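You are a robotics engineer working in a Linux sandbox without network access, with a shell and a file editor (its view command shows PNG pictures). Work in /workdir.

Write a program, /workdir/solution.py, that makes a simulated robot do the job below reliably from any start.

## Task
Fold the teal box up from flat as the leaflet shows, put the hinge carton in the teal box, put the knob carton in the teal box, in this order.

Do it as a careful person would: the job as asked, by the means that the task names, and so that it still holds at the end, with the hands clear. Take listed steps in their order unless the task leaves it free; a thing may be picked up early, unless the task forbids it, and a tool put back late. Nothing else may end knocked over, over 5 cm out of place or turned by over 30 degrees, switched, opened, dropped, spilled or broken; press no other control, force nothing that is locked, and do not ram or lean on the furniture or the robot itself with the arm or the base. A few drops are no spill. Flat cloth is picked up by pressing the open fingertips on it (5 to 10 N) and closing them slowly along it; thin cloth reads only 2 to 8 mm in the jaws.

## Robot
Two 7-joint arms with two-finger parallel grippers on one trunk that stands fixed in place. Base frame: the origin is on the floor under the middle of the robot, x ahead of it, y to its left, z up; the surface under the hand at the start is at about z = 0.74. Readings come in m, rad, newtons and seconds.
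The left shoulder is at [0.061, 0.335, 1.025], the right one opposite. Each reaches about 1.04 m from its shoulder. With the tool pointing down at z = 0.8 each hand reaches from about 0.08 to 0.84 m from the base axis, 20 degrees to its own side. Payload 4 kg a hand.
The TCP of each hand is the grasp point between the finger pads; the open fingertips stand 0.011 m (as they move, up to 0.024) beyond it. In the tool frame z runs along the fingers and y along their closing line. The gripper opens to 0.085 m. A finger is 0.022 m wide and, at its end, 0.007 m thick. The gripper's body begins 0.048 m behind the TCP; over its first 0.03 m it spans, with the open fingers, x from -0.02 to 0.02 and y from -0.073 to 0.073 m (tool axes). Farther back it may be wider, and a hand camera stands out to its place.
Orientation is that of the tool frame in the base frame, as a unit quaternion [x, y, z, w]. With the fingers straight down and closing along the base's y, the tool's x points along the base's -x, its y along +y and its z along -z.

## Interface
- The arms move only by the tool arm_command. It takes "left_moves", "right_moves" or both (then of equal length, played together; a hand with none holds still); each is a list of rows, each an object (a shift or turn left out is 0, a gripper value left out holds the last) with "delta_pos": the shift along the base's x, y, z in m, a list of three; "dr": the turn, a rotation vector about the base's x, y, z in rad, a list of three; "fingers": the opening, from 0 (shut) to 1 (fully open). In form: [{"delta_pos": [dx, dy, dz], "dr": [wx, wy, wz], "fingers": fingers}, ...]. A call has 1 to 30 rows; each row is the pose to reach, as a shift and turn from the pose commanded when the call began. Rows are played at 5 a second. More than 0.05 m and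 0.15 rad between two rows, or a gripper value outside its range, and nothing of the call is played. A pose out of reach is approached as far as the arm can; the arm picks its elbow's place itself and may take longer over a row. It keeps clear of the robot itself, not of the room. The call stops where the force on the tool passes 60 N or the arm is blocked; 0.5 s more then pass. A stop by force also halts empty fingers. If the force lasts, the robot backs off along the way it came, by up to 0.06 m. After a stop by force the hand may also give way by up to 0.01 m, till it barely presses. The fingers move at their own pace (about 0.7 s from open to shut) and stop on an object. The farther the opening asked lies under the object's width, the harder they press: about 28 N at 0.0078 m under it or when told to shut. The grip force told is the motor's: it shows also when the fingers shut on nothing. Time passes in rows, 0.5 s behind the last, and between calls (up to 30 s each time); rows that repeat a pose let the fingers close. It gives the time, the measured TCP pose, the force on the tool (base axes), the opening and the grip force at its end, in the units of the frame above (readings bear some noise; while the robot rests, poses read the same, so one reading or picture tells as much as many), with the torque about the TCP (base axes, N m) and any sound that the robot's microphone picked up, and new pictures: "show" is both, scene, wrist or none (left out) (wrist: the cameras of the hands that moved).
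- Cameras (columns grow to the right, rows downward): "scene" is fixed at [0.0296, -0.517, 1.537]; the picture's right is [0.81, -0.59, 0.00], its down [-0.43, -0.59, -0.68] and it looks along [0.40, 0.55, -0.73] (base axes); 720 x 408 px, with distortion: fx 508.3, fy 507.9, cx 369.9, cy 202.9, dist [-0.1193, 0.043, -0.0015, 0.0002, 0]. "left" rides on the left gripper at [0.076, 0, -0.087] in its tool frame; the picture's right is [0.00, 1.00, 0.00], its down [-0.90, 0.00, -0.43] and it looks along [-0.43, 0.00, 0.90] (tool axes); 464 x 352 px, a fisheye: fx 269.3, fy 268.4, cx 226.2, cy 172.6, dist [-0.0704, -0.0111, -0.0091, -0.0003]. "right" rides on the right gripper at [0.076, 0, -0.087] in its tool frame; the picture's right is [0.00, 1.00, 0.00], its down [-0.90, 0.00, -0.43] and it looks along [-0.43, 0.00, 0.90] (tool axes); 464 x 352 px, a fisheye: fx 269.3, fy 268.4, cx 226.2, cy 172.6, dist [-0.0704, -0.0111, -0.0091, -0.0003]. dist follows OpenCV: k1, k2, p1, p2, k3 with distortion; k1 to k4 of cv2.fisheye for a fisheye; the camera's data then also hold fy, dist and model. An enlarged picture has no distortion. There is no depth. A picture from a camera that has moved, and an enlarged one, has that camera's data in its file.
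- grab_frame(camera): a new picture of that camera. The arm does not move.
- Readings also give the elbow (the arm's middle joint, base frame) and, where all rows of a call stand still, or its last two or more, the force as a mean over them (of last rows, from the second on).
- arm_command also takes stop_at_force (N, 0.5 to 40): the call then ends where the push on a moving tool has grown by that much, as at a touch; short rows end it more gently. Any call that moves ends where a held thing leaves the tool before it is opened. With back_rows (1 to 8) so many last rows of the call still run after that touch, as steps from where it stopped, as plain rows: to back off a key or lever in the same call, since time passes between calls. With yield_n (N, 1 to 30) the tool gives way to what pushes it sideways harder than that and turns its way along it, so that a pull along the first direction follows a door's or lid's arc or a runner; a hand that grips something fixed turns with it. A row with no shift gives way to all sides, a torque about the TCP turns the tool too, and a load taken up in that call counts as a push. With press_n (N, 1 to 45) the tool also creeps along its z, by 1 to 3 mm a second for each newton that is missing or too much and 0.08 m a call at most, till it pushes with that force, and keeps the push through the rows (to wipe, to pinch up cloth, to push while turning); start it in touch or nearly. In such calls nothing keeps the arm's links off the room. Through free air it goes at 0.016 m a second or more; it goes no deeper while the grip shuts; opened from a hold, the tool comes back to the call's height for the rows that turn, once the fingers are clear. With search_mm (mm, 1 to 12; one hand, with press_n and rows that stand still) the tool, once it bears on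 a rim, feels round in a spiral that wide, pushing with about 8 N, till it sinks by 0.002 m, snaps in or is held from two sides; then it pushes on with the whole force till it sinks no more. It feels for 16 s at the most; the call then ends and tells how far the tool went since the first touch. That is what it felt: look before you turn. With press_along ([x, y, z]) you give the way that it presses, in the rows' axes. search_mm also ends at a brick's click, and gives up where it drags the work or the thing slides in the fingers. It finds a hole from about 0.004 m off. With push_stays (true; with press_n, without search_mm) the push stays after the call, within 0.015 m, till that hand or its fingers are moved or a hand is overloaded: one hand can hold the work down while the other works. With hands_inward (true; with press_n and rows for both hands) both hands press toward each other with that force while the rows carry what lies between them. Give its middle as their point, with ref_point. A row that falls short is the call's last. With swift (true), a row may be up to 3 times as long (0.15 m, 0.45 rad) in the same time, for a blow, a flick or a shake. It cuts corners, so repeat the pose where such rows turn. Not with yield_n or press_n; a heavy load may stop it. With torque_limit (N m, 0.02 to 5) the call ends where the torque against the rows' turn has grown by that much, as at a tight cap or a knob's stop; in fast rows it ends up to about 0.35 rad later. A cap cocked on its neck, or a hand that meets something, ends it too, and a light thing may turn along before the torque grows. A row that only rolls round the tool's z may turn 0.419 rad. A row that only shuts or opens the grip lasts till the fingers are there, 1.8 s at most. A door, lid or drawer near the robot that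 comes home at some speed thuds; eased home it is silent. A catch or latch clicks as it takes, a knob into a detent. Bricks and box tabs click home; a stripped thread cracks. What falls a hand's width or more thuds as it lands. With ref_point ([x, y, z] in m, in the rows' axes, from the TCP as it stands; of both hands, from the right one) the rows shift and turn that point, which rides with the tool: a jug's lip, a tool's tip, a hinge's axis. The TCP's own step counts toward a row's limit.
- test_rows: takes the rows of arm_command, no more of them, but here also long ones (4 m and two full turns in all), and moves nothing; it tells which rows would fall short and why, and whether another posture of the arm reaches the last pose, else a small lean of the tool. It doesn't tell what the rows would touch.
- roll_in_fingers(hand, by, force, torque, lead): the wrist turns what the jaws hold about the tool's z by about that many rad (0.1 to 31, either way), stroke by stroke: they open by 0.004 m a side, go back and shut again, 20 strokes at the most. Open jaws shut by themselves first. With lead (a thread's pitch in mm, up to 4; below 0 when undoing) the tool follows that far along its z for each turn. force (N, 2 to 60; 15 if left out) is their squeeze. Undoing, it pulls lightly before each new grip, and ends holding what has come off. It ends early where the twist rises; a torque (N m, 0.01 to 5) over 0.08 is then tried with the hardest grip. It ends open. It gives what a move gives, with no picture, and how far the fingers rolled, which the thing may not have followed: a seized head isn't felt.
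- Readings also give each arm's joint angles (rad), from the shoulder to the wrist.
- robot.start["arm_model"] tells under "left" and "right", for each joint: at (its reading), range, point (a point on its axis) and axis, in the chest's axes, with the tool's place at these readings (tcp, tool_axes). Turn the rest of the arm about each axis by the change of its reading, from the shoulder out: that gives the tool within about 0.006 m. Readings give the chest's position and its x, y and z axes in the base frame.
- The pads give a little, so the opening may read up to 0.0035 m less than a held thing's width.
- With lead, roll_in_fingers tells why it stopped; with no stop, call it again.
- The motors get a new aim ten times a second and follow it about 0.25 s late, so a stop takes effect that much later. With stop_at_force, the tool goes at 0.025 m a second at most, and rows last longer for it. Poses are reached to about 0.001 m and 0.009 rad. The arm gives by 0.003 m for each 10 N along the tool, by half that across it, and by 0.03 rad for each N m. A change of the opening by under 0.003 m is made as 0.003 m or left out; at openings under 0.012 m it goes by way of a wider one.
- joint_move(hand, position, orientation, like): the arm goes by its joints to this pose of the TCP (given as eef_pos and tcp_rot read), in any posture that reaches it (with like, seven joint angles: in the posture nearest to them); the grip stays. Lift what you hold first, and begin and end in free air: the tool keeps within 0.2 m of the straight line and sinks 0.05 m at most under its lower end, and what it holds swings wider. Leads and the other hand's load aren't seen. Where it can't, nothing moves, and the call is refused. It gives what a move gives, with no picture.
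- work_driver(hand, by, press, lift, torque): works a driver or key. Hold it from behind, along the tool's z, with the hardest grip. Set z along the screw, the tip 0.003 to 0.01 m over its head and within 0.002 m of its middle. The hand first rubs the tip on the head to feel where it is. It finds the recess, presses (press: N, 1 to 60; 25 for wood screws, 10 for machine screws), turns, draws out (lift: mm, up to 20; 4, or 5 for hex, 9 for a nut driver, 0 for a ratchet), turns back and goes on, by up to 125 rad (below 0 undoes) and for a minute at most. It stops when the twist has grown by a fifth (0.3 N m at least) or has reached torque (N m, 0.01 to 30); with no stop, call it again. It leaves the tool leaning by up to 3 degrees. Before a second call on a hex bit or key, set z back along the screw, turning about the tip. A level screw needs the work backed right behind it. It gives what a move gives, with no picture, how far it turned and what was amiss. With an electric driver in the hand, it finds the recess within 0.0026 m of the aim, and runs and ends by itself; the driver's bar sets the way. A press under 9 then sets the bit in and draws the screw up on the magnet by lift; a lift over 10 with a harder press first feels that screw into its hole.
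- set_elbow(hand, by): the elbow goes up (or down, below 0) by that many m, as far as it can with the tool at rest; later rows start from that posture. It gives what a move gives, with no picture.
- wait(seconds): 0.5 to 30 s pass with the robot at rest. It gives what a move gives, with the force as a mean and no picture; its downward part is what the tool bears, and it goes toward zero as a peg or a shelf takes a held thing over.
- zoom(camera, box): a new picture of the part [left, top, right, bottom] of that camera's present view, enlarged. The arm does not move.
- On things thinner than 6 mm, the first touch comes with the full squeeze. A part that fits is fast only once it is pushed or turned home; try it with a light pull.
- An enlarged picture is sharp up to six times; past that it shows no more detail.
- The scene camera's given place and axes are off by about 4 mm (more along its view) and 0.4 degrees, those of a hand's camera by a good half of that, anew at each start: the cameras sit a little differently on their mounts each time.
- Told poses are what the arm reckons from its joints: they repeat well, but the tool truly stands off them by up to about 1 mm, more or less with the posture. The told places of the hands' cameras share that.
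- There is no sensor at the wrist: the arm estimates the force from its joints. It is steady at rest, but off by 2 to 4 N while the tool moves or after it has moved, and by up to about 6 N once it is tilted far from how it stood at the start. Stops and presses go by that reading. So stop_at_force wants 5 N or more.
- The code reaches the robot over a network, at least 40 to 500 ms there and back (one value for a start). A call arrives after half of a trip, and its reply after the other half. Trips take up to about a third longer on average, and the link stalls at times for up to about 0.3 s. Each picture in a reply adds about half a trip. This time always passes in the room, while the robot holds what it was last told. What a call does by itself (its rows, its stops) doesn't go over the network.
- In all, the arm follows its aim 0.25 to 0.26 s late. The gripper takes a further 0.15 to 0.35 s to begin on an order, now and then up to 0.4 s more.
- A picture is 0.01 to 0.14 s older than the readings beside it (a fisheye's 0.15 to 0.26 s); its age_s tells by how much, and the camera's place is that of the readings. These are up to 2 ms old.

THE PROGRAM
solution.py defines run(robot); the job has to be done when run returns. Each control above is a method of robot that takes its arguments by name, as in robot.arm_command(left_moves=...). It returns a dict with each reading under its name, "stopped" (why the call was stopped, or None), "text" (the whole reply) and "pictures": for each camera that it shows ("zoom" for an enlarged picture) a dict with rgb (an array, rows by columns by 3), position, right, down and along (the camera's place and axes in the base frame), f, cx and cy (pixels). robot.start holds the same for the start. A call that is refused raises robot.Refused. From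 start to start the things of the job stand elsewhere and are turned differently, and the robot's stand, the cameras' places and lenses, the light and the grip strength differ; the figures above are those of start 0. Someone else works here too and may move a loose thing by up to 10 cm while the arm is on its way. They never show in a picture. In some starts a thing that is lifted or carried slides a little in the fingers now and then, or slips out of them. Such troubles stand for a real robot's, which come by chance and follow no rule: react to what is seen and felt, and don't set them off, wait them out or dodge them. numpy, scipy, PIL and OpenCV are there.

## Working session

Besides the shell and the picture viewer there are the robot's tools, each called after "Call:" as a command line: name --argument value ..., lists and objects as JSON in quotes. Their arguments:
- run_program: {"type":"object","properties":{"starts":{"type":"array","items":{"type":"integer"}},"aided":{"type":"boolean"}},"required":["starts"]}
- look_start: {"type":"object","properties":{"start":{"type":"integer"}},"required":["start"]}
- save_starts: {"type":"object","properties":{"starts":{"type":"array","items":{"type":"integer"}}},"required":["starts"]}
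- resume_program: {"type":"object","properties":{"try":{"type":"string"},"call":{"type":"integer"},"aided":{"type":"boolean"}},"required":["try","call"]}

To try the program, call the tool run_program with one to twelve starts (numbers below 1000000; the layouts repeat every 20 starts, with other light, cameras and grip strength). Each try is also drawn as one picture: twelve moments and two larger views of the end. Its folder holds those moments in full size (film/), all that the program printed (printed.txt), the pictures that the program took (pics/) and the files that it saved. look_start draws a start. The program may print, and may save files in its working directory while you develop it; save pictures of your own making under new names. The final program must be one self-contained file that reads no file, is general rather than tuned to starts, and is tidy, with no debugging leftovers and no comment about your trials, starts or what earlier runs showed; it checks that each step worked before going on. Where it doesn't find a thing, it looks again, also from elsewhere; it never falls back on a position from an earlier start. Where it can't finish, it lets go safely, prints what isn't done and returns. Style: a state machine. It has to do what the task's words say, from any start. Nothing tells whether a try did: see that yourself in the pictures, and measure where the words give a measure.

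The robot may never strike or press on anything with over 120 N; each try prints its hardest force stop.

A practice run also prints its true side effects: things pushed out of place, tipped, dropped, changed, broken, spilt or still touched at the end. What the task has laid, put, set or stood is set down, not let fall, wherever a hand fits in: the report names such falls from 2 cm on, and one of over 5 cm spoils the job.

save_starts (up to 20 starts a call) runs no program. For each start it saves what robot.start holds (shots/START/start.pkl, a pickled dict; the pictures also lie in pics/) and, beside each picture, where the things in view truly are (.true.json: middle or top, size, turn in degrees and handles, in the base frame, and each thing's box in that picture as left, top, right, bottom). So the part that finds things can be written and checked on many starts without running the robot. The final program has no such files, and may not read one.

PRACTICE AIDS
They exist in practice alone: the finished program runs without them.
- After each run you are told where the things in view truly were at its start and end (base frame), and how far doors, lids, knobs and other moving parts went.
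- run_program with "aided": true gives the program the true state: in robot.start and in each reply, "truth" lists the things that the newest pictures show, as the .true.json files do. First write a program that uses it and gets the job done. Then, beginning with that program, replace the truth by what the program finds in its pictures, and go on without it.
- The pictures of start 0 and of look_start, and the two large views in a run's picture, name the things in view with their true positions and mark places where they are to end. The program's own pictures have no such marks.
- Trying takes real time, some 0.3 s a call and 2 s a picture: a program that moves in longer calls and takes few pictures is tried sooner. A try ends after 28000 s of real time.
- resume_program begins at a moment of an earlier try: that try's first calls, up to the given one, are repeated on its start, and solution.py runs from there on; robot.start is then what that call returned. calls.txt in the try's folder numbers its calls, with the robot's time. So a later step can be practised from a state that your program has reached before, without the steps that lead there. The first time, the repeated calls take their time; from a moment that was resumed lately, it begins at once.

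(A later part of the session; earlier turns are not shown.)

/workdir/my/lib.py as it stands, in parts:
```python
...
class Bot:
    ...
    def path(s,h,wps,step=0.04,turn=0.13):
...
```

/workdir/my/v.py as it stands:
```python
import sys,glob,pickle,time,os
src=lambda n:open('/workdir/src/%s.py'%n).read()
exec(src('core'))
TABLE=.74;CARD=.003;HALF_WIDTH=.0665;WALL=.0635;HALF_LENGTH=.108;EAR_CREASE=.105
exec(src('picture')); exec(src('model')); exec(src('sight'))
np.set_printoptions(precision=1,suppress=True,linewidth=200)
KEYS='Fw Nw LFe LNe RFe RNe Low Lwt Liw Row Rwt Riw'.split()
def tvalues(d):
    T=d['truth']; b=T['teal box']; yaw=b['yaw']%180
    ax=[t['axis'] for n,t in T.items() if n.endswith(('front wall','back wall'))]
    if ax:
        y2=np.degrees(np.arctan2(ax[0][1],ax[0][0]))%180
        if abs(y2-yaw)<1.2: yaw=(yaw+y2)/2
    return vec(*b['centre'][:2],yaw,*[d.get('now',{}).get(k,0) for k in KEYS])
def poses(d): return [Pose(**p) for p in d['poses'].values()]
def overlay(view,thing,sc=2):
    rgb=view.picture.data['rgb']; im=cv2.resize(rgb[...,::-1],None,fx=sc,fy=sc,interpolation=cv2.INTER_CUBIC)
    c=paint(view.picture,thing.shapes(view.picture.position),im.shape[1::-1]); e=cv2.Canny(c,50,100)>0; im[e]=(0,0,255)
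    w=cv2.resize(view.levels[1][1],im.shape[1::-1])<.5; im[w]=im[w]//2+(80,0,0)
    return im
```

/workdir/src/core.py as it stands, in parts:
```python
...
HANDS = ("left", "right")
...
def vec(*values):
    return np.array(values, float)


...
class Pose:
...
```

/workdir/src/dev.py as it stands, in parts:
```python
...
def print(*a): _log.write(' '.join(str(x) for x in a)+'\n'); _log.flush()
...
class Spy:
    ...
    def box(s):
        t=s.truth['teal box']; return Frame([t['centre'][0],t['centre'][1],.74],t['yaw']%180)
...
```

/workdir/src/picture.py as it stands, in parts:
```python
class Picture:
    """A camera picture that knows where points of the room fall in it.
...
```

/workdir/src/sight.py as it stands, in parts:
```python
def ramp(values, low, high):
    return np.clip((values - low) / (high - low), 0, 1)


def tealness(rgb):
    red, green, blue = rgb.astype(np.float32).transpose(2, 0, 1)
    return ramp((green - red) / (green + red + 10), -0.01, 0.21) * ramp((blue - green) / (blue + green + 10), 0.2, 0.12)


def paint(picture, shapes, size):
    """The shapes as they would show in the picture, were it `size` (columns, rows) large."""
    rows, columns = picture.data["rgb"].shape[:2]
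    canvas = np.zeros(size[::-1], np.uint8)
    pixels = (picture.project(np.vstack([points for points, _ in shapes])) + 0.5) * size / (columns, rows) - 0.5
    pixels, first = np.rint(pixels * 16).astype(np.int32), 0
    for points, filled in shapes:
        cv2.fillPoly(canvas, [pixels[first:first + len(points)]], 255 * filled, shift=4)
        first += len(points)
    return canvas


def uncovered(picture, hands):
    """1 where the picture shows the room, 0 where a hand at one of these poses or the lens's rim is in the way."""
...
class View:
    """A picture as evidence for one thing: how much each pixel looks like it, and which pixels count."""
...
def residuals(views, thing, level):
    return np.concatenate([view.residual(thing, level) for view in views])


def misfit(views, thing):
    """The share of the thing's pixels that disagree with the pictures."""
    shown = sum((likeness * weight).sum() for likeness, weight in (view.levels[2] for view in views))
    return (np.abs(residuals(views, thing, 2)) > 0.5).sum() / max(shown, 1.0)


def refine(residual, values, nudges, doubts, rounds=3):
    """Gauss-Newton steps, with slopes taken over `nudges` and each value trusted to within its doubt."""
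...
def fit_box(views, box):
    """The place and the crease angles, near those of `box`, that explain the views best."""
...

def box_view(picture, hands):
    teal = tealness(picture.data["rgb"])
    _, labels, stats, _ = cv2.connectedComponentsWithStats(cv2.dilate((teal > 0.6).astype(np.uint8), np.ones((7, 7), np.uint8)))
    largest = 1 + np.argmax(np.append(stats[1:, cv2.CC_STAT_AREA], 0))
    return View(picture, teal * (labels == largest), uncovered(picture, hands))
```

View /workdir/my/a.png

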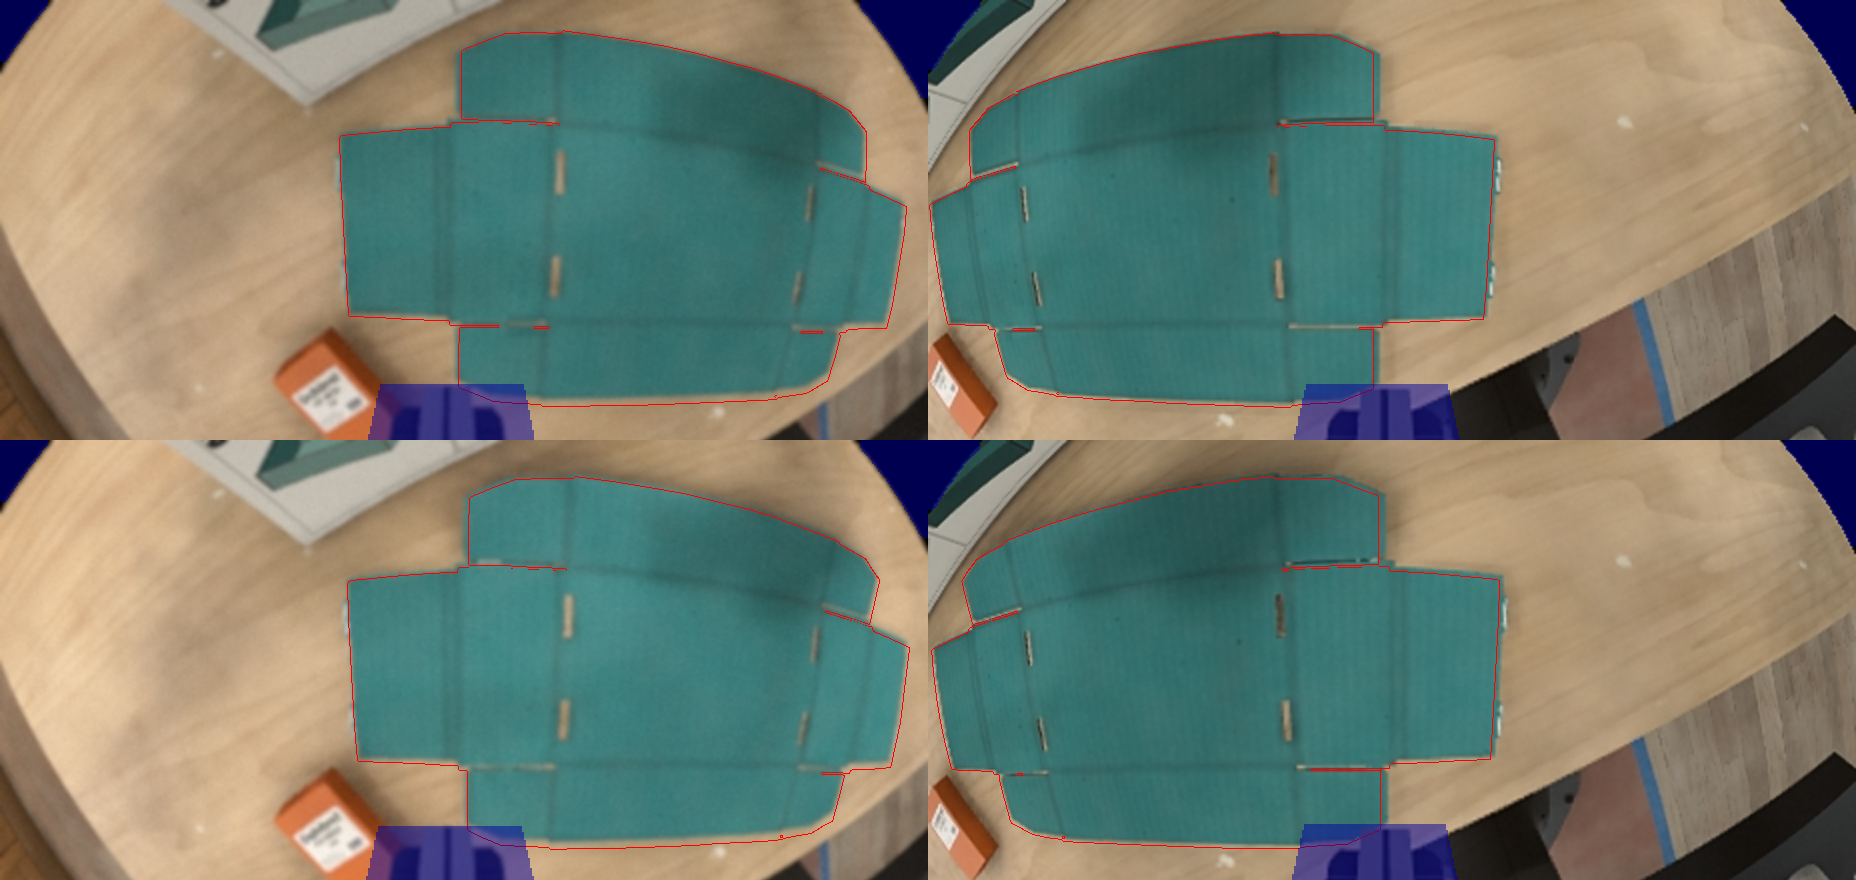

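```bash
cd /workdir && cat >> src/sight.py <<'EOF'


def calibrate(views, box):
    """The mounts of the hand cameras, from views of the unmoved box with each hand turned two ways."""
    def residual(values):
        seen = Box(np.append(values[:3], box.values[3:]))
        return np.concatenate([view.residual(seen, level, Picture(view.picture.data, mount))
                               for hand, mount in zip(HANDS, values[3:].reshape(2, 6)) for view in views[hand]])

    values = np.append(box.values[:3], np.zeros(12))
    for level in (2, 1):
        values = refine(residual, values, level * vec(0.001, 0.001, 0.3, *np.tile(np.repeat((0.001, 0.003), 3), 2)),
                        vec(0.05, 0.05, 10, *np.tile(np.repeat((0.0025, 0.005), 3), 2)), rounds=5)
    return dict(zip(HANDS, values[3:].reshape(2, 6))), values[:3]
EOF
cat >> my/v.py <<'EOF'
def startviews(s):
    S=pickle.load(open('/workdir/shots/%d/start.pkl'%s,'rb'))
    hp=[Pose(np.array(S[h+'_eef_pos']),Rotation.from_quat(S[h+'_tcp_rot']).as_matrix(),.085) for h in HANDS]
    return S,hp
def calib_run(f):
    s=int(f.split('start')[1].split('/')[0]); S,hp=startviews(s); d=pickle.load(open(f,'rb')); tv=tvalues(d)
    views={h:[box_view(Picture(S['pictures'][h]),hp),box_view(Picture(d['pics'][h]),poses(d))] for h in HANDS}
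    m,p=calibrate(views,Box(tv))
    return m,p,tv,views
EOF
cat > my/v3.py <<'EOF'
exec(open('/workdir/my/v.py').read())
ims=[]
for f in sorted(glob.glob('/workdir/runs/04*/look*flat.pkl'))+['/workdir/runs/035_start13/look006_flat.pkl','/workdir/runs/037_start3/look006_flat.pkl']:
    t=time.time(); m,p,tv,views=calib_run(f)
    print(f[14:28],'%.1fs'%(time.time()-t),(p-tv[:3])*(1000,1000,1),*[(x[:3]*1000,np.degrees(x[3:])) for x in m.values()])
    for h in HANDS:
        for v in views[h]: v.picture=Picture(v.picture.data,m[h])
    B=Box(np.append(p,np.zeros(12)))
    ims.append(np.vstack([np.hstack([overlay(views[h][i],B)[:560] for h in HANDS]) for i in (0,1)]))
cv2.imwrite('/workdir/my/a.png',ims[int(sys.argv[1])])
EOF
python3 my/v3.py 1 | sed 's/array//g'
```

```text
041_start0/loo 1.1s [ 0.5 -1.4 -0. ] (([ 1.5, -1.7, -2.6]), ([-0.1, -0. , -0. ])) (([2.6, 0.7, 1.6]), ([0.4, 0.2, 0.3]))
041_start6/loo 1.4s [ 0.1 -0.4  0.2] (([ 1.6,  0.4, -7. ]), ([-0.6, -0. ,  0.1])) (([ 0.3,  0.7, -0.5]), ([-0.2, -0.4, -0. ]))
041_start7/loo 1.2s [-0.3  0.1 -0.2] (([ 3. , -1.2, -7.6]), ([-0.3, -0.3,  0.6])) (([-1.1,  0.6, -2.7]), ([-0.1, -0.2,  0.1]))
041_start9/loo 1.2s [ 0.6  0.7 -0.3] (([ 4.1, -1.1, -3. ]), ([-0.3,  0.2, -0. ])) (([-1.5, -2.1, -6.6]), ([-0.2, -0.2,  0.2]))
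045_start0/loo 0.9s [ 0.5 -1.4 -0. ] (([ 1.5, -1.7, -2.6]), ([-0.1, -0. , -0. ])) (([2.6, 0.7, 1.6]), ([0.4, 0.2, 0.3]))
045_start17/lo 1.3s [1.1 0.2 0.2] (([ 3. ,  2.7, -7.8]), ([-0.2, -0.1, -0.3])) (([0.9, 1.4, 1.7]), ([-0.2,  0.1, -0.1]))
045_start6/loo 1.2s [ 0.1 -0.3  0.2] (([ 1.6,  0.5, -7.2]), ([-0.6,  0. ,  0.1])) (([-0.1,  1.2, -0.3]), ([-0.1, -0.3, -0.1]))
045_start9/loo 1.1s [ 0.6  0.7 -0.3] (([ 4.6, -0.8, -2.7]), ([-0.3,  0.1, -0.1])) (([-1.7, -1.4, -6.7]), ([-0.1, -0.2,  0.2]))
035_start13/lo 1.4s [-2.  -1.9 -0.2] (([-3.8,  1.1, -0.1]), ([-0.7,  0.1,  0.3])) (([-0.2, -1.8, -3.4]), ([-0.3, -0.5, -0.3]))
037_start3/loo 1.3s [-1.4 -0.6  0. ] (([-0.7,  0.1, -1.6]), ([-0.5,  0.3,  0.2])) (([ 4.5, -1.3, -6.6]), ([-0.3, -0.3, -0.1]))
```

View /workdir/my/a.png

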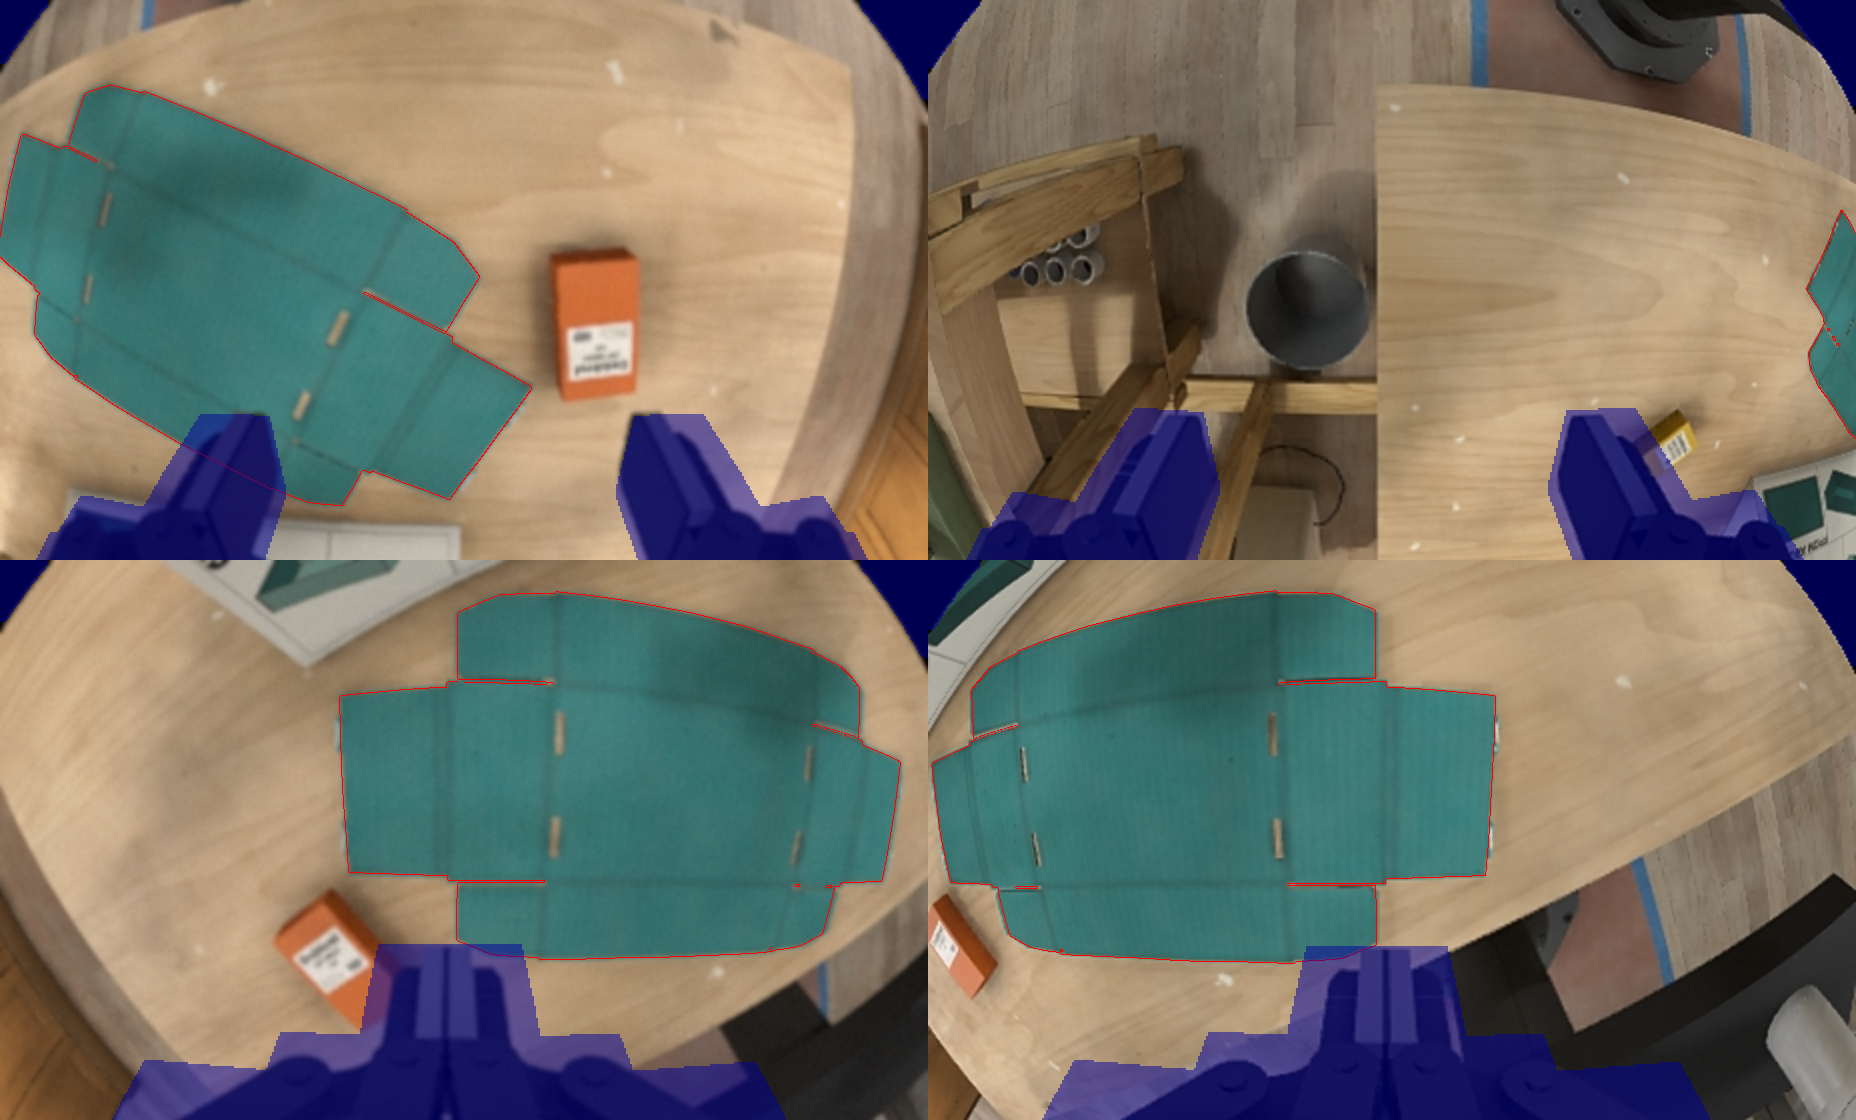

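```bash
cd /workdir && python3 - <<'EOF'
s=open('src/sight.py').read()
a=s.index('def tealness'); b=s.index('def paint')
s=s[:a]+'''def contrast(first, second):
    return (first - second) / (first + second + 10)


def grown(mask, by):
    return cv2.dilate(mask.astype(np.uint8), np.ones((2 * by + 1, 2 * by + 1), np.uint8)) > 0


def colours(picture):
    """Masks of the pixels that have the colour of the box, of each carton, of a label and of the table."""
    hue, saturation, value = cv2.cvtColor(cv2.blur(picture.data["rgb"], (3, 3)).astype(np.float32) / 255, cv2.COLOR_RGB2HSV).transpose(2, 0, 1)

    def within(hues, saturations, dimmest):
        return (hues[0] < hue) & (hue < hues[1]) & (saturations[0] < saturation) & (saturation <= saturations[1]) & (value > dimmest)

    return {"teal": within((150, 200), (0.25, 1), 0.04), "orange": within((5, 28), (0.5, 1), 0.15),
            "yellow": within((39, 60), (0.45, 1), 0.15), "white": within((-1, 361), (-1, 0.2), 0.4),
            "wood": within((20, 45), (0.12, 0.48), 0.2)}


'''+s[b:]
a=s.index('def box_view'); b=s.index('def calibrate')
s=s[:a]+'''def box_view(picture, hands):
    """How much of each pixel is teal card; what a carton covers does not count."""
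    masks = colours(picture)
    _, labels, stats, _ = cv2.connectedComponentsWithStats(grown(masks["teal"], 4).astype(np.uint8))
    region = labels == 1 + np.argmax(np.append(stats[1:, cv2.CC_STAT_AREA], 0))
    red, green, _ = picture.data["rgb"].astype(np.float32).transpose(2, 0, 1)
    tint, share = contrast(green, red), np.zeros_like(red)
    if region.any():
        table, card = min(np.median(tint[grown(region, 6) & ~region]), -0.03), np.percentile(tint[region & masks["teal"]], 25)
        mixture = ramp(tint, table + 0.01, card) * region
        share = 2 * mixture / (1 + mixture)
    cartons = ndimage.binary_fill_holes(grown(masks["orange"] | masks["yellow"], 3))
    return View(picture, share, uncovered(picture, hands) * ~cartons)


'''+s[b:]
open('src/sight.py','w').write(s)
EOF
python3 my/v3.py 1 | sed 's/array//g'
cat > my/v1.py <<'EOF'
exec(open('/workdir/my/v.py').read())
ims=[]
for run in sys.argv[1].split(','):
  fs=sorted(glob.glob('/workdir/runs/%s/look*.pkl'%run)); box=None; print(run)
  for f in fs:
    d=pickle.load(open(f,'rb'))
    if len(d['pics'])<3: continue
    tv=tvalues(d)
    if box is None: box=Box(tv+vec(.01,-.01,3,*[0]*12)); m=calib_run(f)[0]
    views=[box_view(Picture(d['pics'][h],m[h]),poses(d)) for h in HANDS]
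    t=time.time(); box=fit_box(views,box); e=box.values-tv
    print(os.path.basename(f)[4:-4].ljust(11),'%.3f'%(misfit(views,box)),e[:2]*1000,'%.1f'%e[2],' '.join('%d/%d'%(a,b) for a,b in zip(box.values[3:].round(),tv[3:].round())))
    ims.append(np.hstack([overlay(v,box)[:520] for v in views]))
cv2.imwrite('/workdir/my/a.png',np.vstack(eval('ims['+sys.argv[2]+']')))
EOF
python3 my/v1.py 045_start6,045_start9 0:13:5
```

```text
041_start0/loo 0.9s [ 0.5 -1.1  0. ] (([ 1.4, -1.6, -0.2]), ([ 0. , -0. , -0.1])) (([ 2.3, -0.4,  1.6]), ([0.3, 0.3, 0.2]))
041_start6/loo 0.9s [-0.1 -0.   0.2] (([ 1.5,  1.4, -5.1]), ([-0.5, -0. ,  0.1])) (([-1.1,  1. ,  0.2]), ([-0.1, -0.2, -0. ]))
041_start7/loo 1.0s [-0.7  0.2 -0. ] (([ 3.6, -0.5, -3.8]), ([-0.2, -0.3,  0.5])) (([-0.4,  0.3, -1.3]), ([-0.1, -0.2, -0. ]))
041_start9/loo 1.2s [ 1.1  0.7 -0.1] (([ 4. , -0.9, -0.7]), ([-0.3,  0.2, -0.2])) (([-2.8, -1. , -5.5]), ([ 0.1, -0.1,  0. ]))
045_start0/loo 0.8s [ 0.5 -1.1  0. ] (([ 1.4, -1.6, -0.2]), ([ 0. , -0. , -0.1])) (([ 2.3, -0.4,  1.6]), ([0.3, 0.3, 0.2]))
045_start17/lo 1.1s [1.5 0.1 0.2] (([ 2. ,  2.4, -6. ]), ([-0.1, -0. , -0.3])) (([ 1.1, -0.2,  3.6]), ([-0.3,  0. , -0.1]))
045_start6/loo 1.0s [0.2 0.1 0.2] (([ 1.5,  0.9, -5.1]), ([-0.5,  0. ,  0. ])) (([-1.5,  0.2, -0.1]), ([-0.2, -0.2, -0.1]))
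045_start9/loo 1.3s [ 1.1  0.7 -0.1] (([ 3.7, -1.4, -0.7]), ([-0.3,  0.3, -0.2])) (([-2.8, -1.6, -5.5]), ([ 0. , -0.1,  0.1]))
035_start13/lo 1.6s [ 0.2 -0.9  0. ] (([-2.4,  2.6,  1.7]), ([-0.6,  0.2,  0.1])) (([1.3, 0.4, 0.1]), ([-0.2, -0.4, -0.4]))
037_start3/loo 0.9s [-1.2 -0.2  0.1] (([-1.5,  1.6,  0.8]), ([-0.2,  0.4,  0.1])) (([ 3.9, -1.3, -2.5]), ([-0.2, -0. , -0.2]))
045_start6
008_flat    0.002 [-0.1  0.2] 0.2 16/0 -2/0 -3/0 2/0 -3/0 3/0 0/0 0/0 2/0 0/0 1/0 0/0
026_bit     0.002 [ 0.7 -0.7] 0.3 19/18 0/0 1/0 2/0 2/0 2/0 1/0 -1/0 0/0 1/0 -1/0 1/0
043_wall    0.002 [ 0.6 -0.3] -0.1 84/84 0/0 0/-1 2/0 -1/-1 3/0 1/0 -2/0 3/0 1/0 1/0 -3/0
062_bit     0.002 [ 1.1 -0.7] 0.2 82/82 16/17 0/-1 4/0 -1/-1 4/0 2/0 -2/0 0/0 1/0 4/0 -5/0
078_wall    0.002 [ 0.9 -0.5] -0.1 82/82 86/85 -1/-1 -10/-9 -1/-1 -9/-9 2/0 -4/0 2/0 1/0 2/0 -4/0
094_ear     0.003 [ 1.3 -0.3] 0.2 77/77 85/85 -1/-1 -10/-9 81/80 -10/-9 2/0 -7/0 5/0 3/0 2/0 -6/0
109_ear     0.001 [ 0.5 -0.4] 0.2 73/73 85/85 84/82 -9/-9 82/80 -10/-9 2/0 -11/0 9/0 3/0 1/0 -5/0
124_ear     0.001 [ 0.5 -1.3] -0.0 74/73 77/77 84/82 84/82 82/80 -10/-9 3/0 -13/0 11/0 3/0 5/0 -11/0
138_ear     0.002 [1.3 0.1] 0.2 74/73 76/76 85/82 85/82 82/80 83/82 2/0 -15/0 13/0 2/0 -3/0 1/0
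155_endbit  0.001 [ 1.3 -0.2] 0.1 73/73 76/76 84/82 84/82 82/79 83/82 1/0 5/0 25/29 4/0 -6/0 -2/0
192_end     0.001 [ 0.4 -0.5] 0.3 88/88 92/91 89/90 89/90 82/79 85/82 89/90 83/88 91/92 3/0 -2/0 -1/0
208_endbit  0.000 [ 1.  -0.3] 0.2 88/88 91/91 89/90 90/90 82/79 84/82 89/90 81/88 90/92 1/0 -4/0 30/23
235_end     0.000 [-0.5  0.9] 0.2 87/89 92/89 91/90 91/90 87/90 91/90 90/90 82/88 93/92 90/90 86/85 91/94
256_in      0.050 [0.5 0.3] 0.1 88/89 91/89 94/90 91/90 87/90 91/90 89/90 87/88 93/92 89/90 87/85 90/94
279_in      0.046 [0.4 0.2] 0.1 88/89 91/89 95/90 92/90 94/90 91/90 89/90 83/88 92/92 89/90 87/85 90/94
045_start9
009_flat    0.002 [1.  0.9] -0.1 16/0 -2/0 -2/0 2/0 -4/0 7/0 0/0 -1/0 2/0 1/0 -1/0 0/0
027_bit     0.002 [ 1.5 -0.3] 0.2 21/18 -1/0 2/0 3/0 0/0 6/0 1/0 -1/0 -1/0 3/0 -8/0 4/0
045_wall    0.003 [ 1.6 -0.3] -0.1 86/86 -1/0 -7/-11 3/0 -4/-11 7/0 3/0 -2/0 -2/0 5/0 -10/0 2/0
062_bit     0.003 [1.3 0.4] -0.2 84/84 16/16 -10/-11 3/0 -9/-11 9/0 2/0 1/0 -4/0 2/0 0/0 -2/0
079_wall    0.003 [ 0.8 -0.5] -0.2 84/84 85/85 -10/-11 -9/-8 -10/-11 -9/-8 2/0 1/0 -3/0 2/0 1/0 -5/0
096_ear     0.003 [1.4 0.2] -0.2 78/78 85/85 -10/-11 -9/-8 84/79 -9/-8 3/0 -4/0 0/0 2/0 3/0 -6/0
110_ear     0.001 [ 1.  -0.1] -0.1 75/75 85/85 81/80 -9/-8 83/79 -9/-8 2/0 -5/0 3/0 1/0 11/0 -11/0
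124_ear     0.002 [ 0.5 -1. ] -0.2 76/75 77/78 80/80 80/79 83/79 -8/-8 3/0 -6/0 4/0 2/0 16/0 -20/0
139_ear     0.003 [ 1.  -0.1] -0.2 76/75 76/76 81/80 80/79 82/79 81/80 4/0 -8/0 2/0 5/0 16/0 -25/0
156_endbit  0.003 [ 1.3 -0.8] -0.1 76/75 77/76 80/80 80/79 82/79 82/80 1/0 3/0 26/29 5/0 27/0 -37/0
190_end     0.002 [-1.   0.9] 0.5 88/91 94/91 83/90 90/90 78/74 81/76 88/90 93/86 90/93 2/0 36/0 -40/0
207_endbit  0.002 [-0.8  0.3] 0.6 89/91 93/91 92/90 91/90 78/74 81/76 88/90 92/86 88/93 3/0 2/-1 26/26
250_end     0.002 [-0.5  1. ] 0.4 89/91 92/91 91/90 91/90 70/65 83/80 88/90 88/86 85/93 1/1 8/0 24/28
272_in      0.015 [-0.8  1.2] 0.6 89/91 93/91 93/90 92/90 70/65 84/80 88/90 85/86 84/93 0/1 10/0 24/28
294_in      0.017 [-0.6  1.4] 0.7 89/91 93/91 92/90 92/90 69/65 84/80 88/90 88/86 84/93 2/1 2/0 30/28
```

```bash
cd /workdir && cat > my/v4.py <<'EOF'
exec(open('/workdir/my/v.py').read())
ims=[]
for run in ('045_start6','045_start9','045_start0'):
    f=glob.glob('/workdir/runs/%s/look*flat.pkl'%run)[0]; d=pickle.load(open(f,'rb')); m,p,tv,_=calib_run(f)
    views=[box_view(Picture(d['pics'][h],m[h]),poses(d)) for h in HANDS]
    for lv in (4,2,1): print(lv,[round(float(np.square(residuals(views,Box(vec(*p,a,*[0]*11)),lv)).sum()),1) for a in range(-4,25,4)])
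    B=Box(vec(*p,*[0]*12))
    ims.append(np.hstack([cv2.resize((128+v.residual(B,1).reshape(352,464)*300).clip(0,255).astype(np.uint8)[:230],None,fx=2,fy=2) for v in views]))
cv2.imwrite('/workdir/my/a.png',np.vstack(ims))
EOF
python3 my/v4.py
```

```text
4 [9.2, 9.8, 10.7, 11.7, 11.6, 11.7, 11.9, 13.1]
2 [59.3, 62.0, 66.9, 73.2, 74.4, 75.1, 76.5, 93.5]
1 [409.0, 413.0, 435.5, 462.9, 465.8, 470.9, 488.1, 601.8]
4 [11.4, 12.4, 13.8, 15.3, 14.9, 14.6, 14.5, 16.2]
2 [79.7, 82.9, 89.2, 93.1, 94.5, 95.7, 97.7, 114.2]
1 [535.2, 541.3, 572.4, 595.9, 598.6, 593.0, 628.7, 745.0]
4 [8.5, 9.1, 11.1, 11.6, 11.8, 11.1, 11.7, 12.7]
2 [54.7, 57.5, 64.1, 68.9, 69.5, 69.5, 72.6, 87.5]
1 [397.0, 405.4, 429.1, 453.8, 454.5, 458.9, 480.3, 583.8]
```

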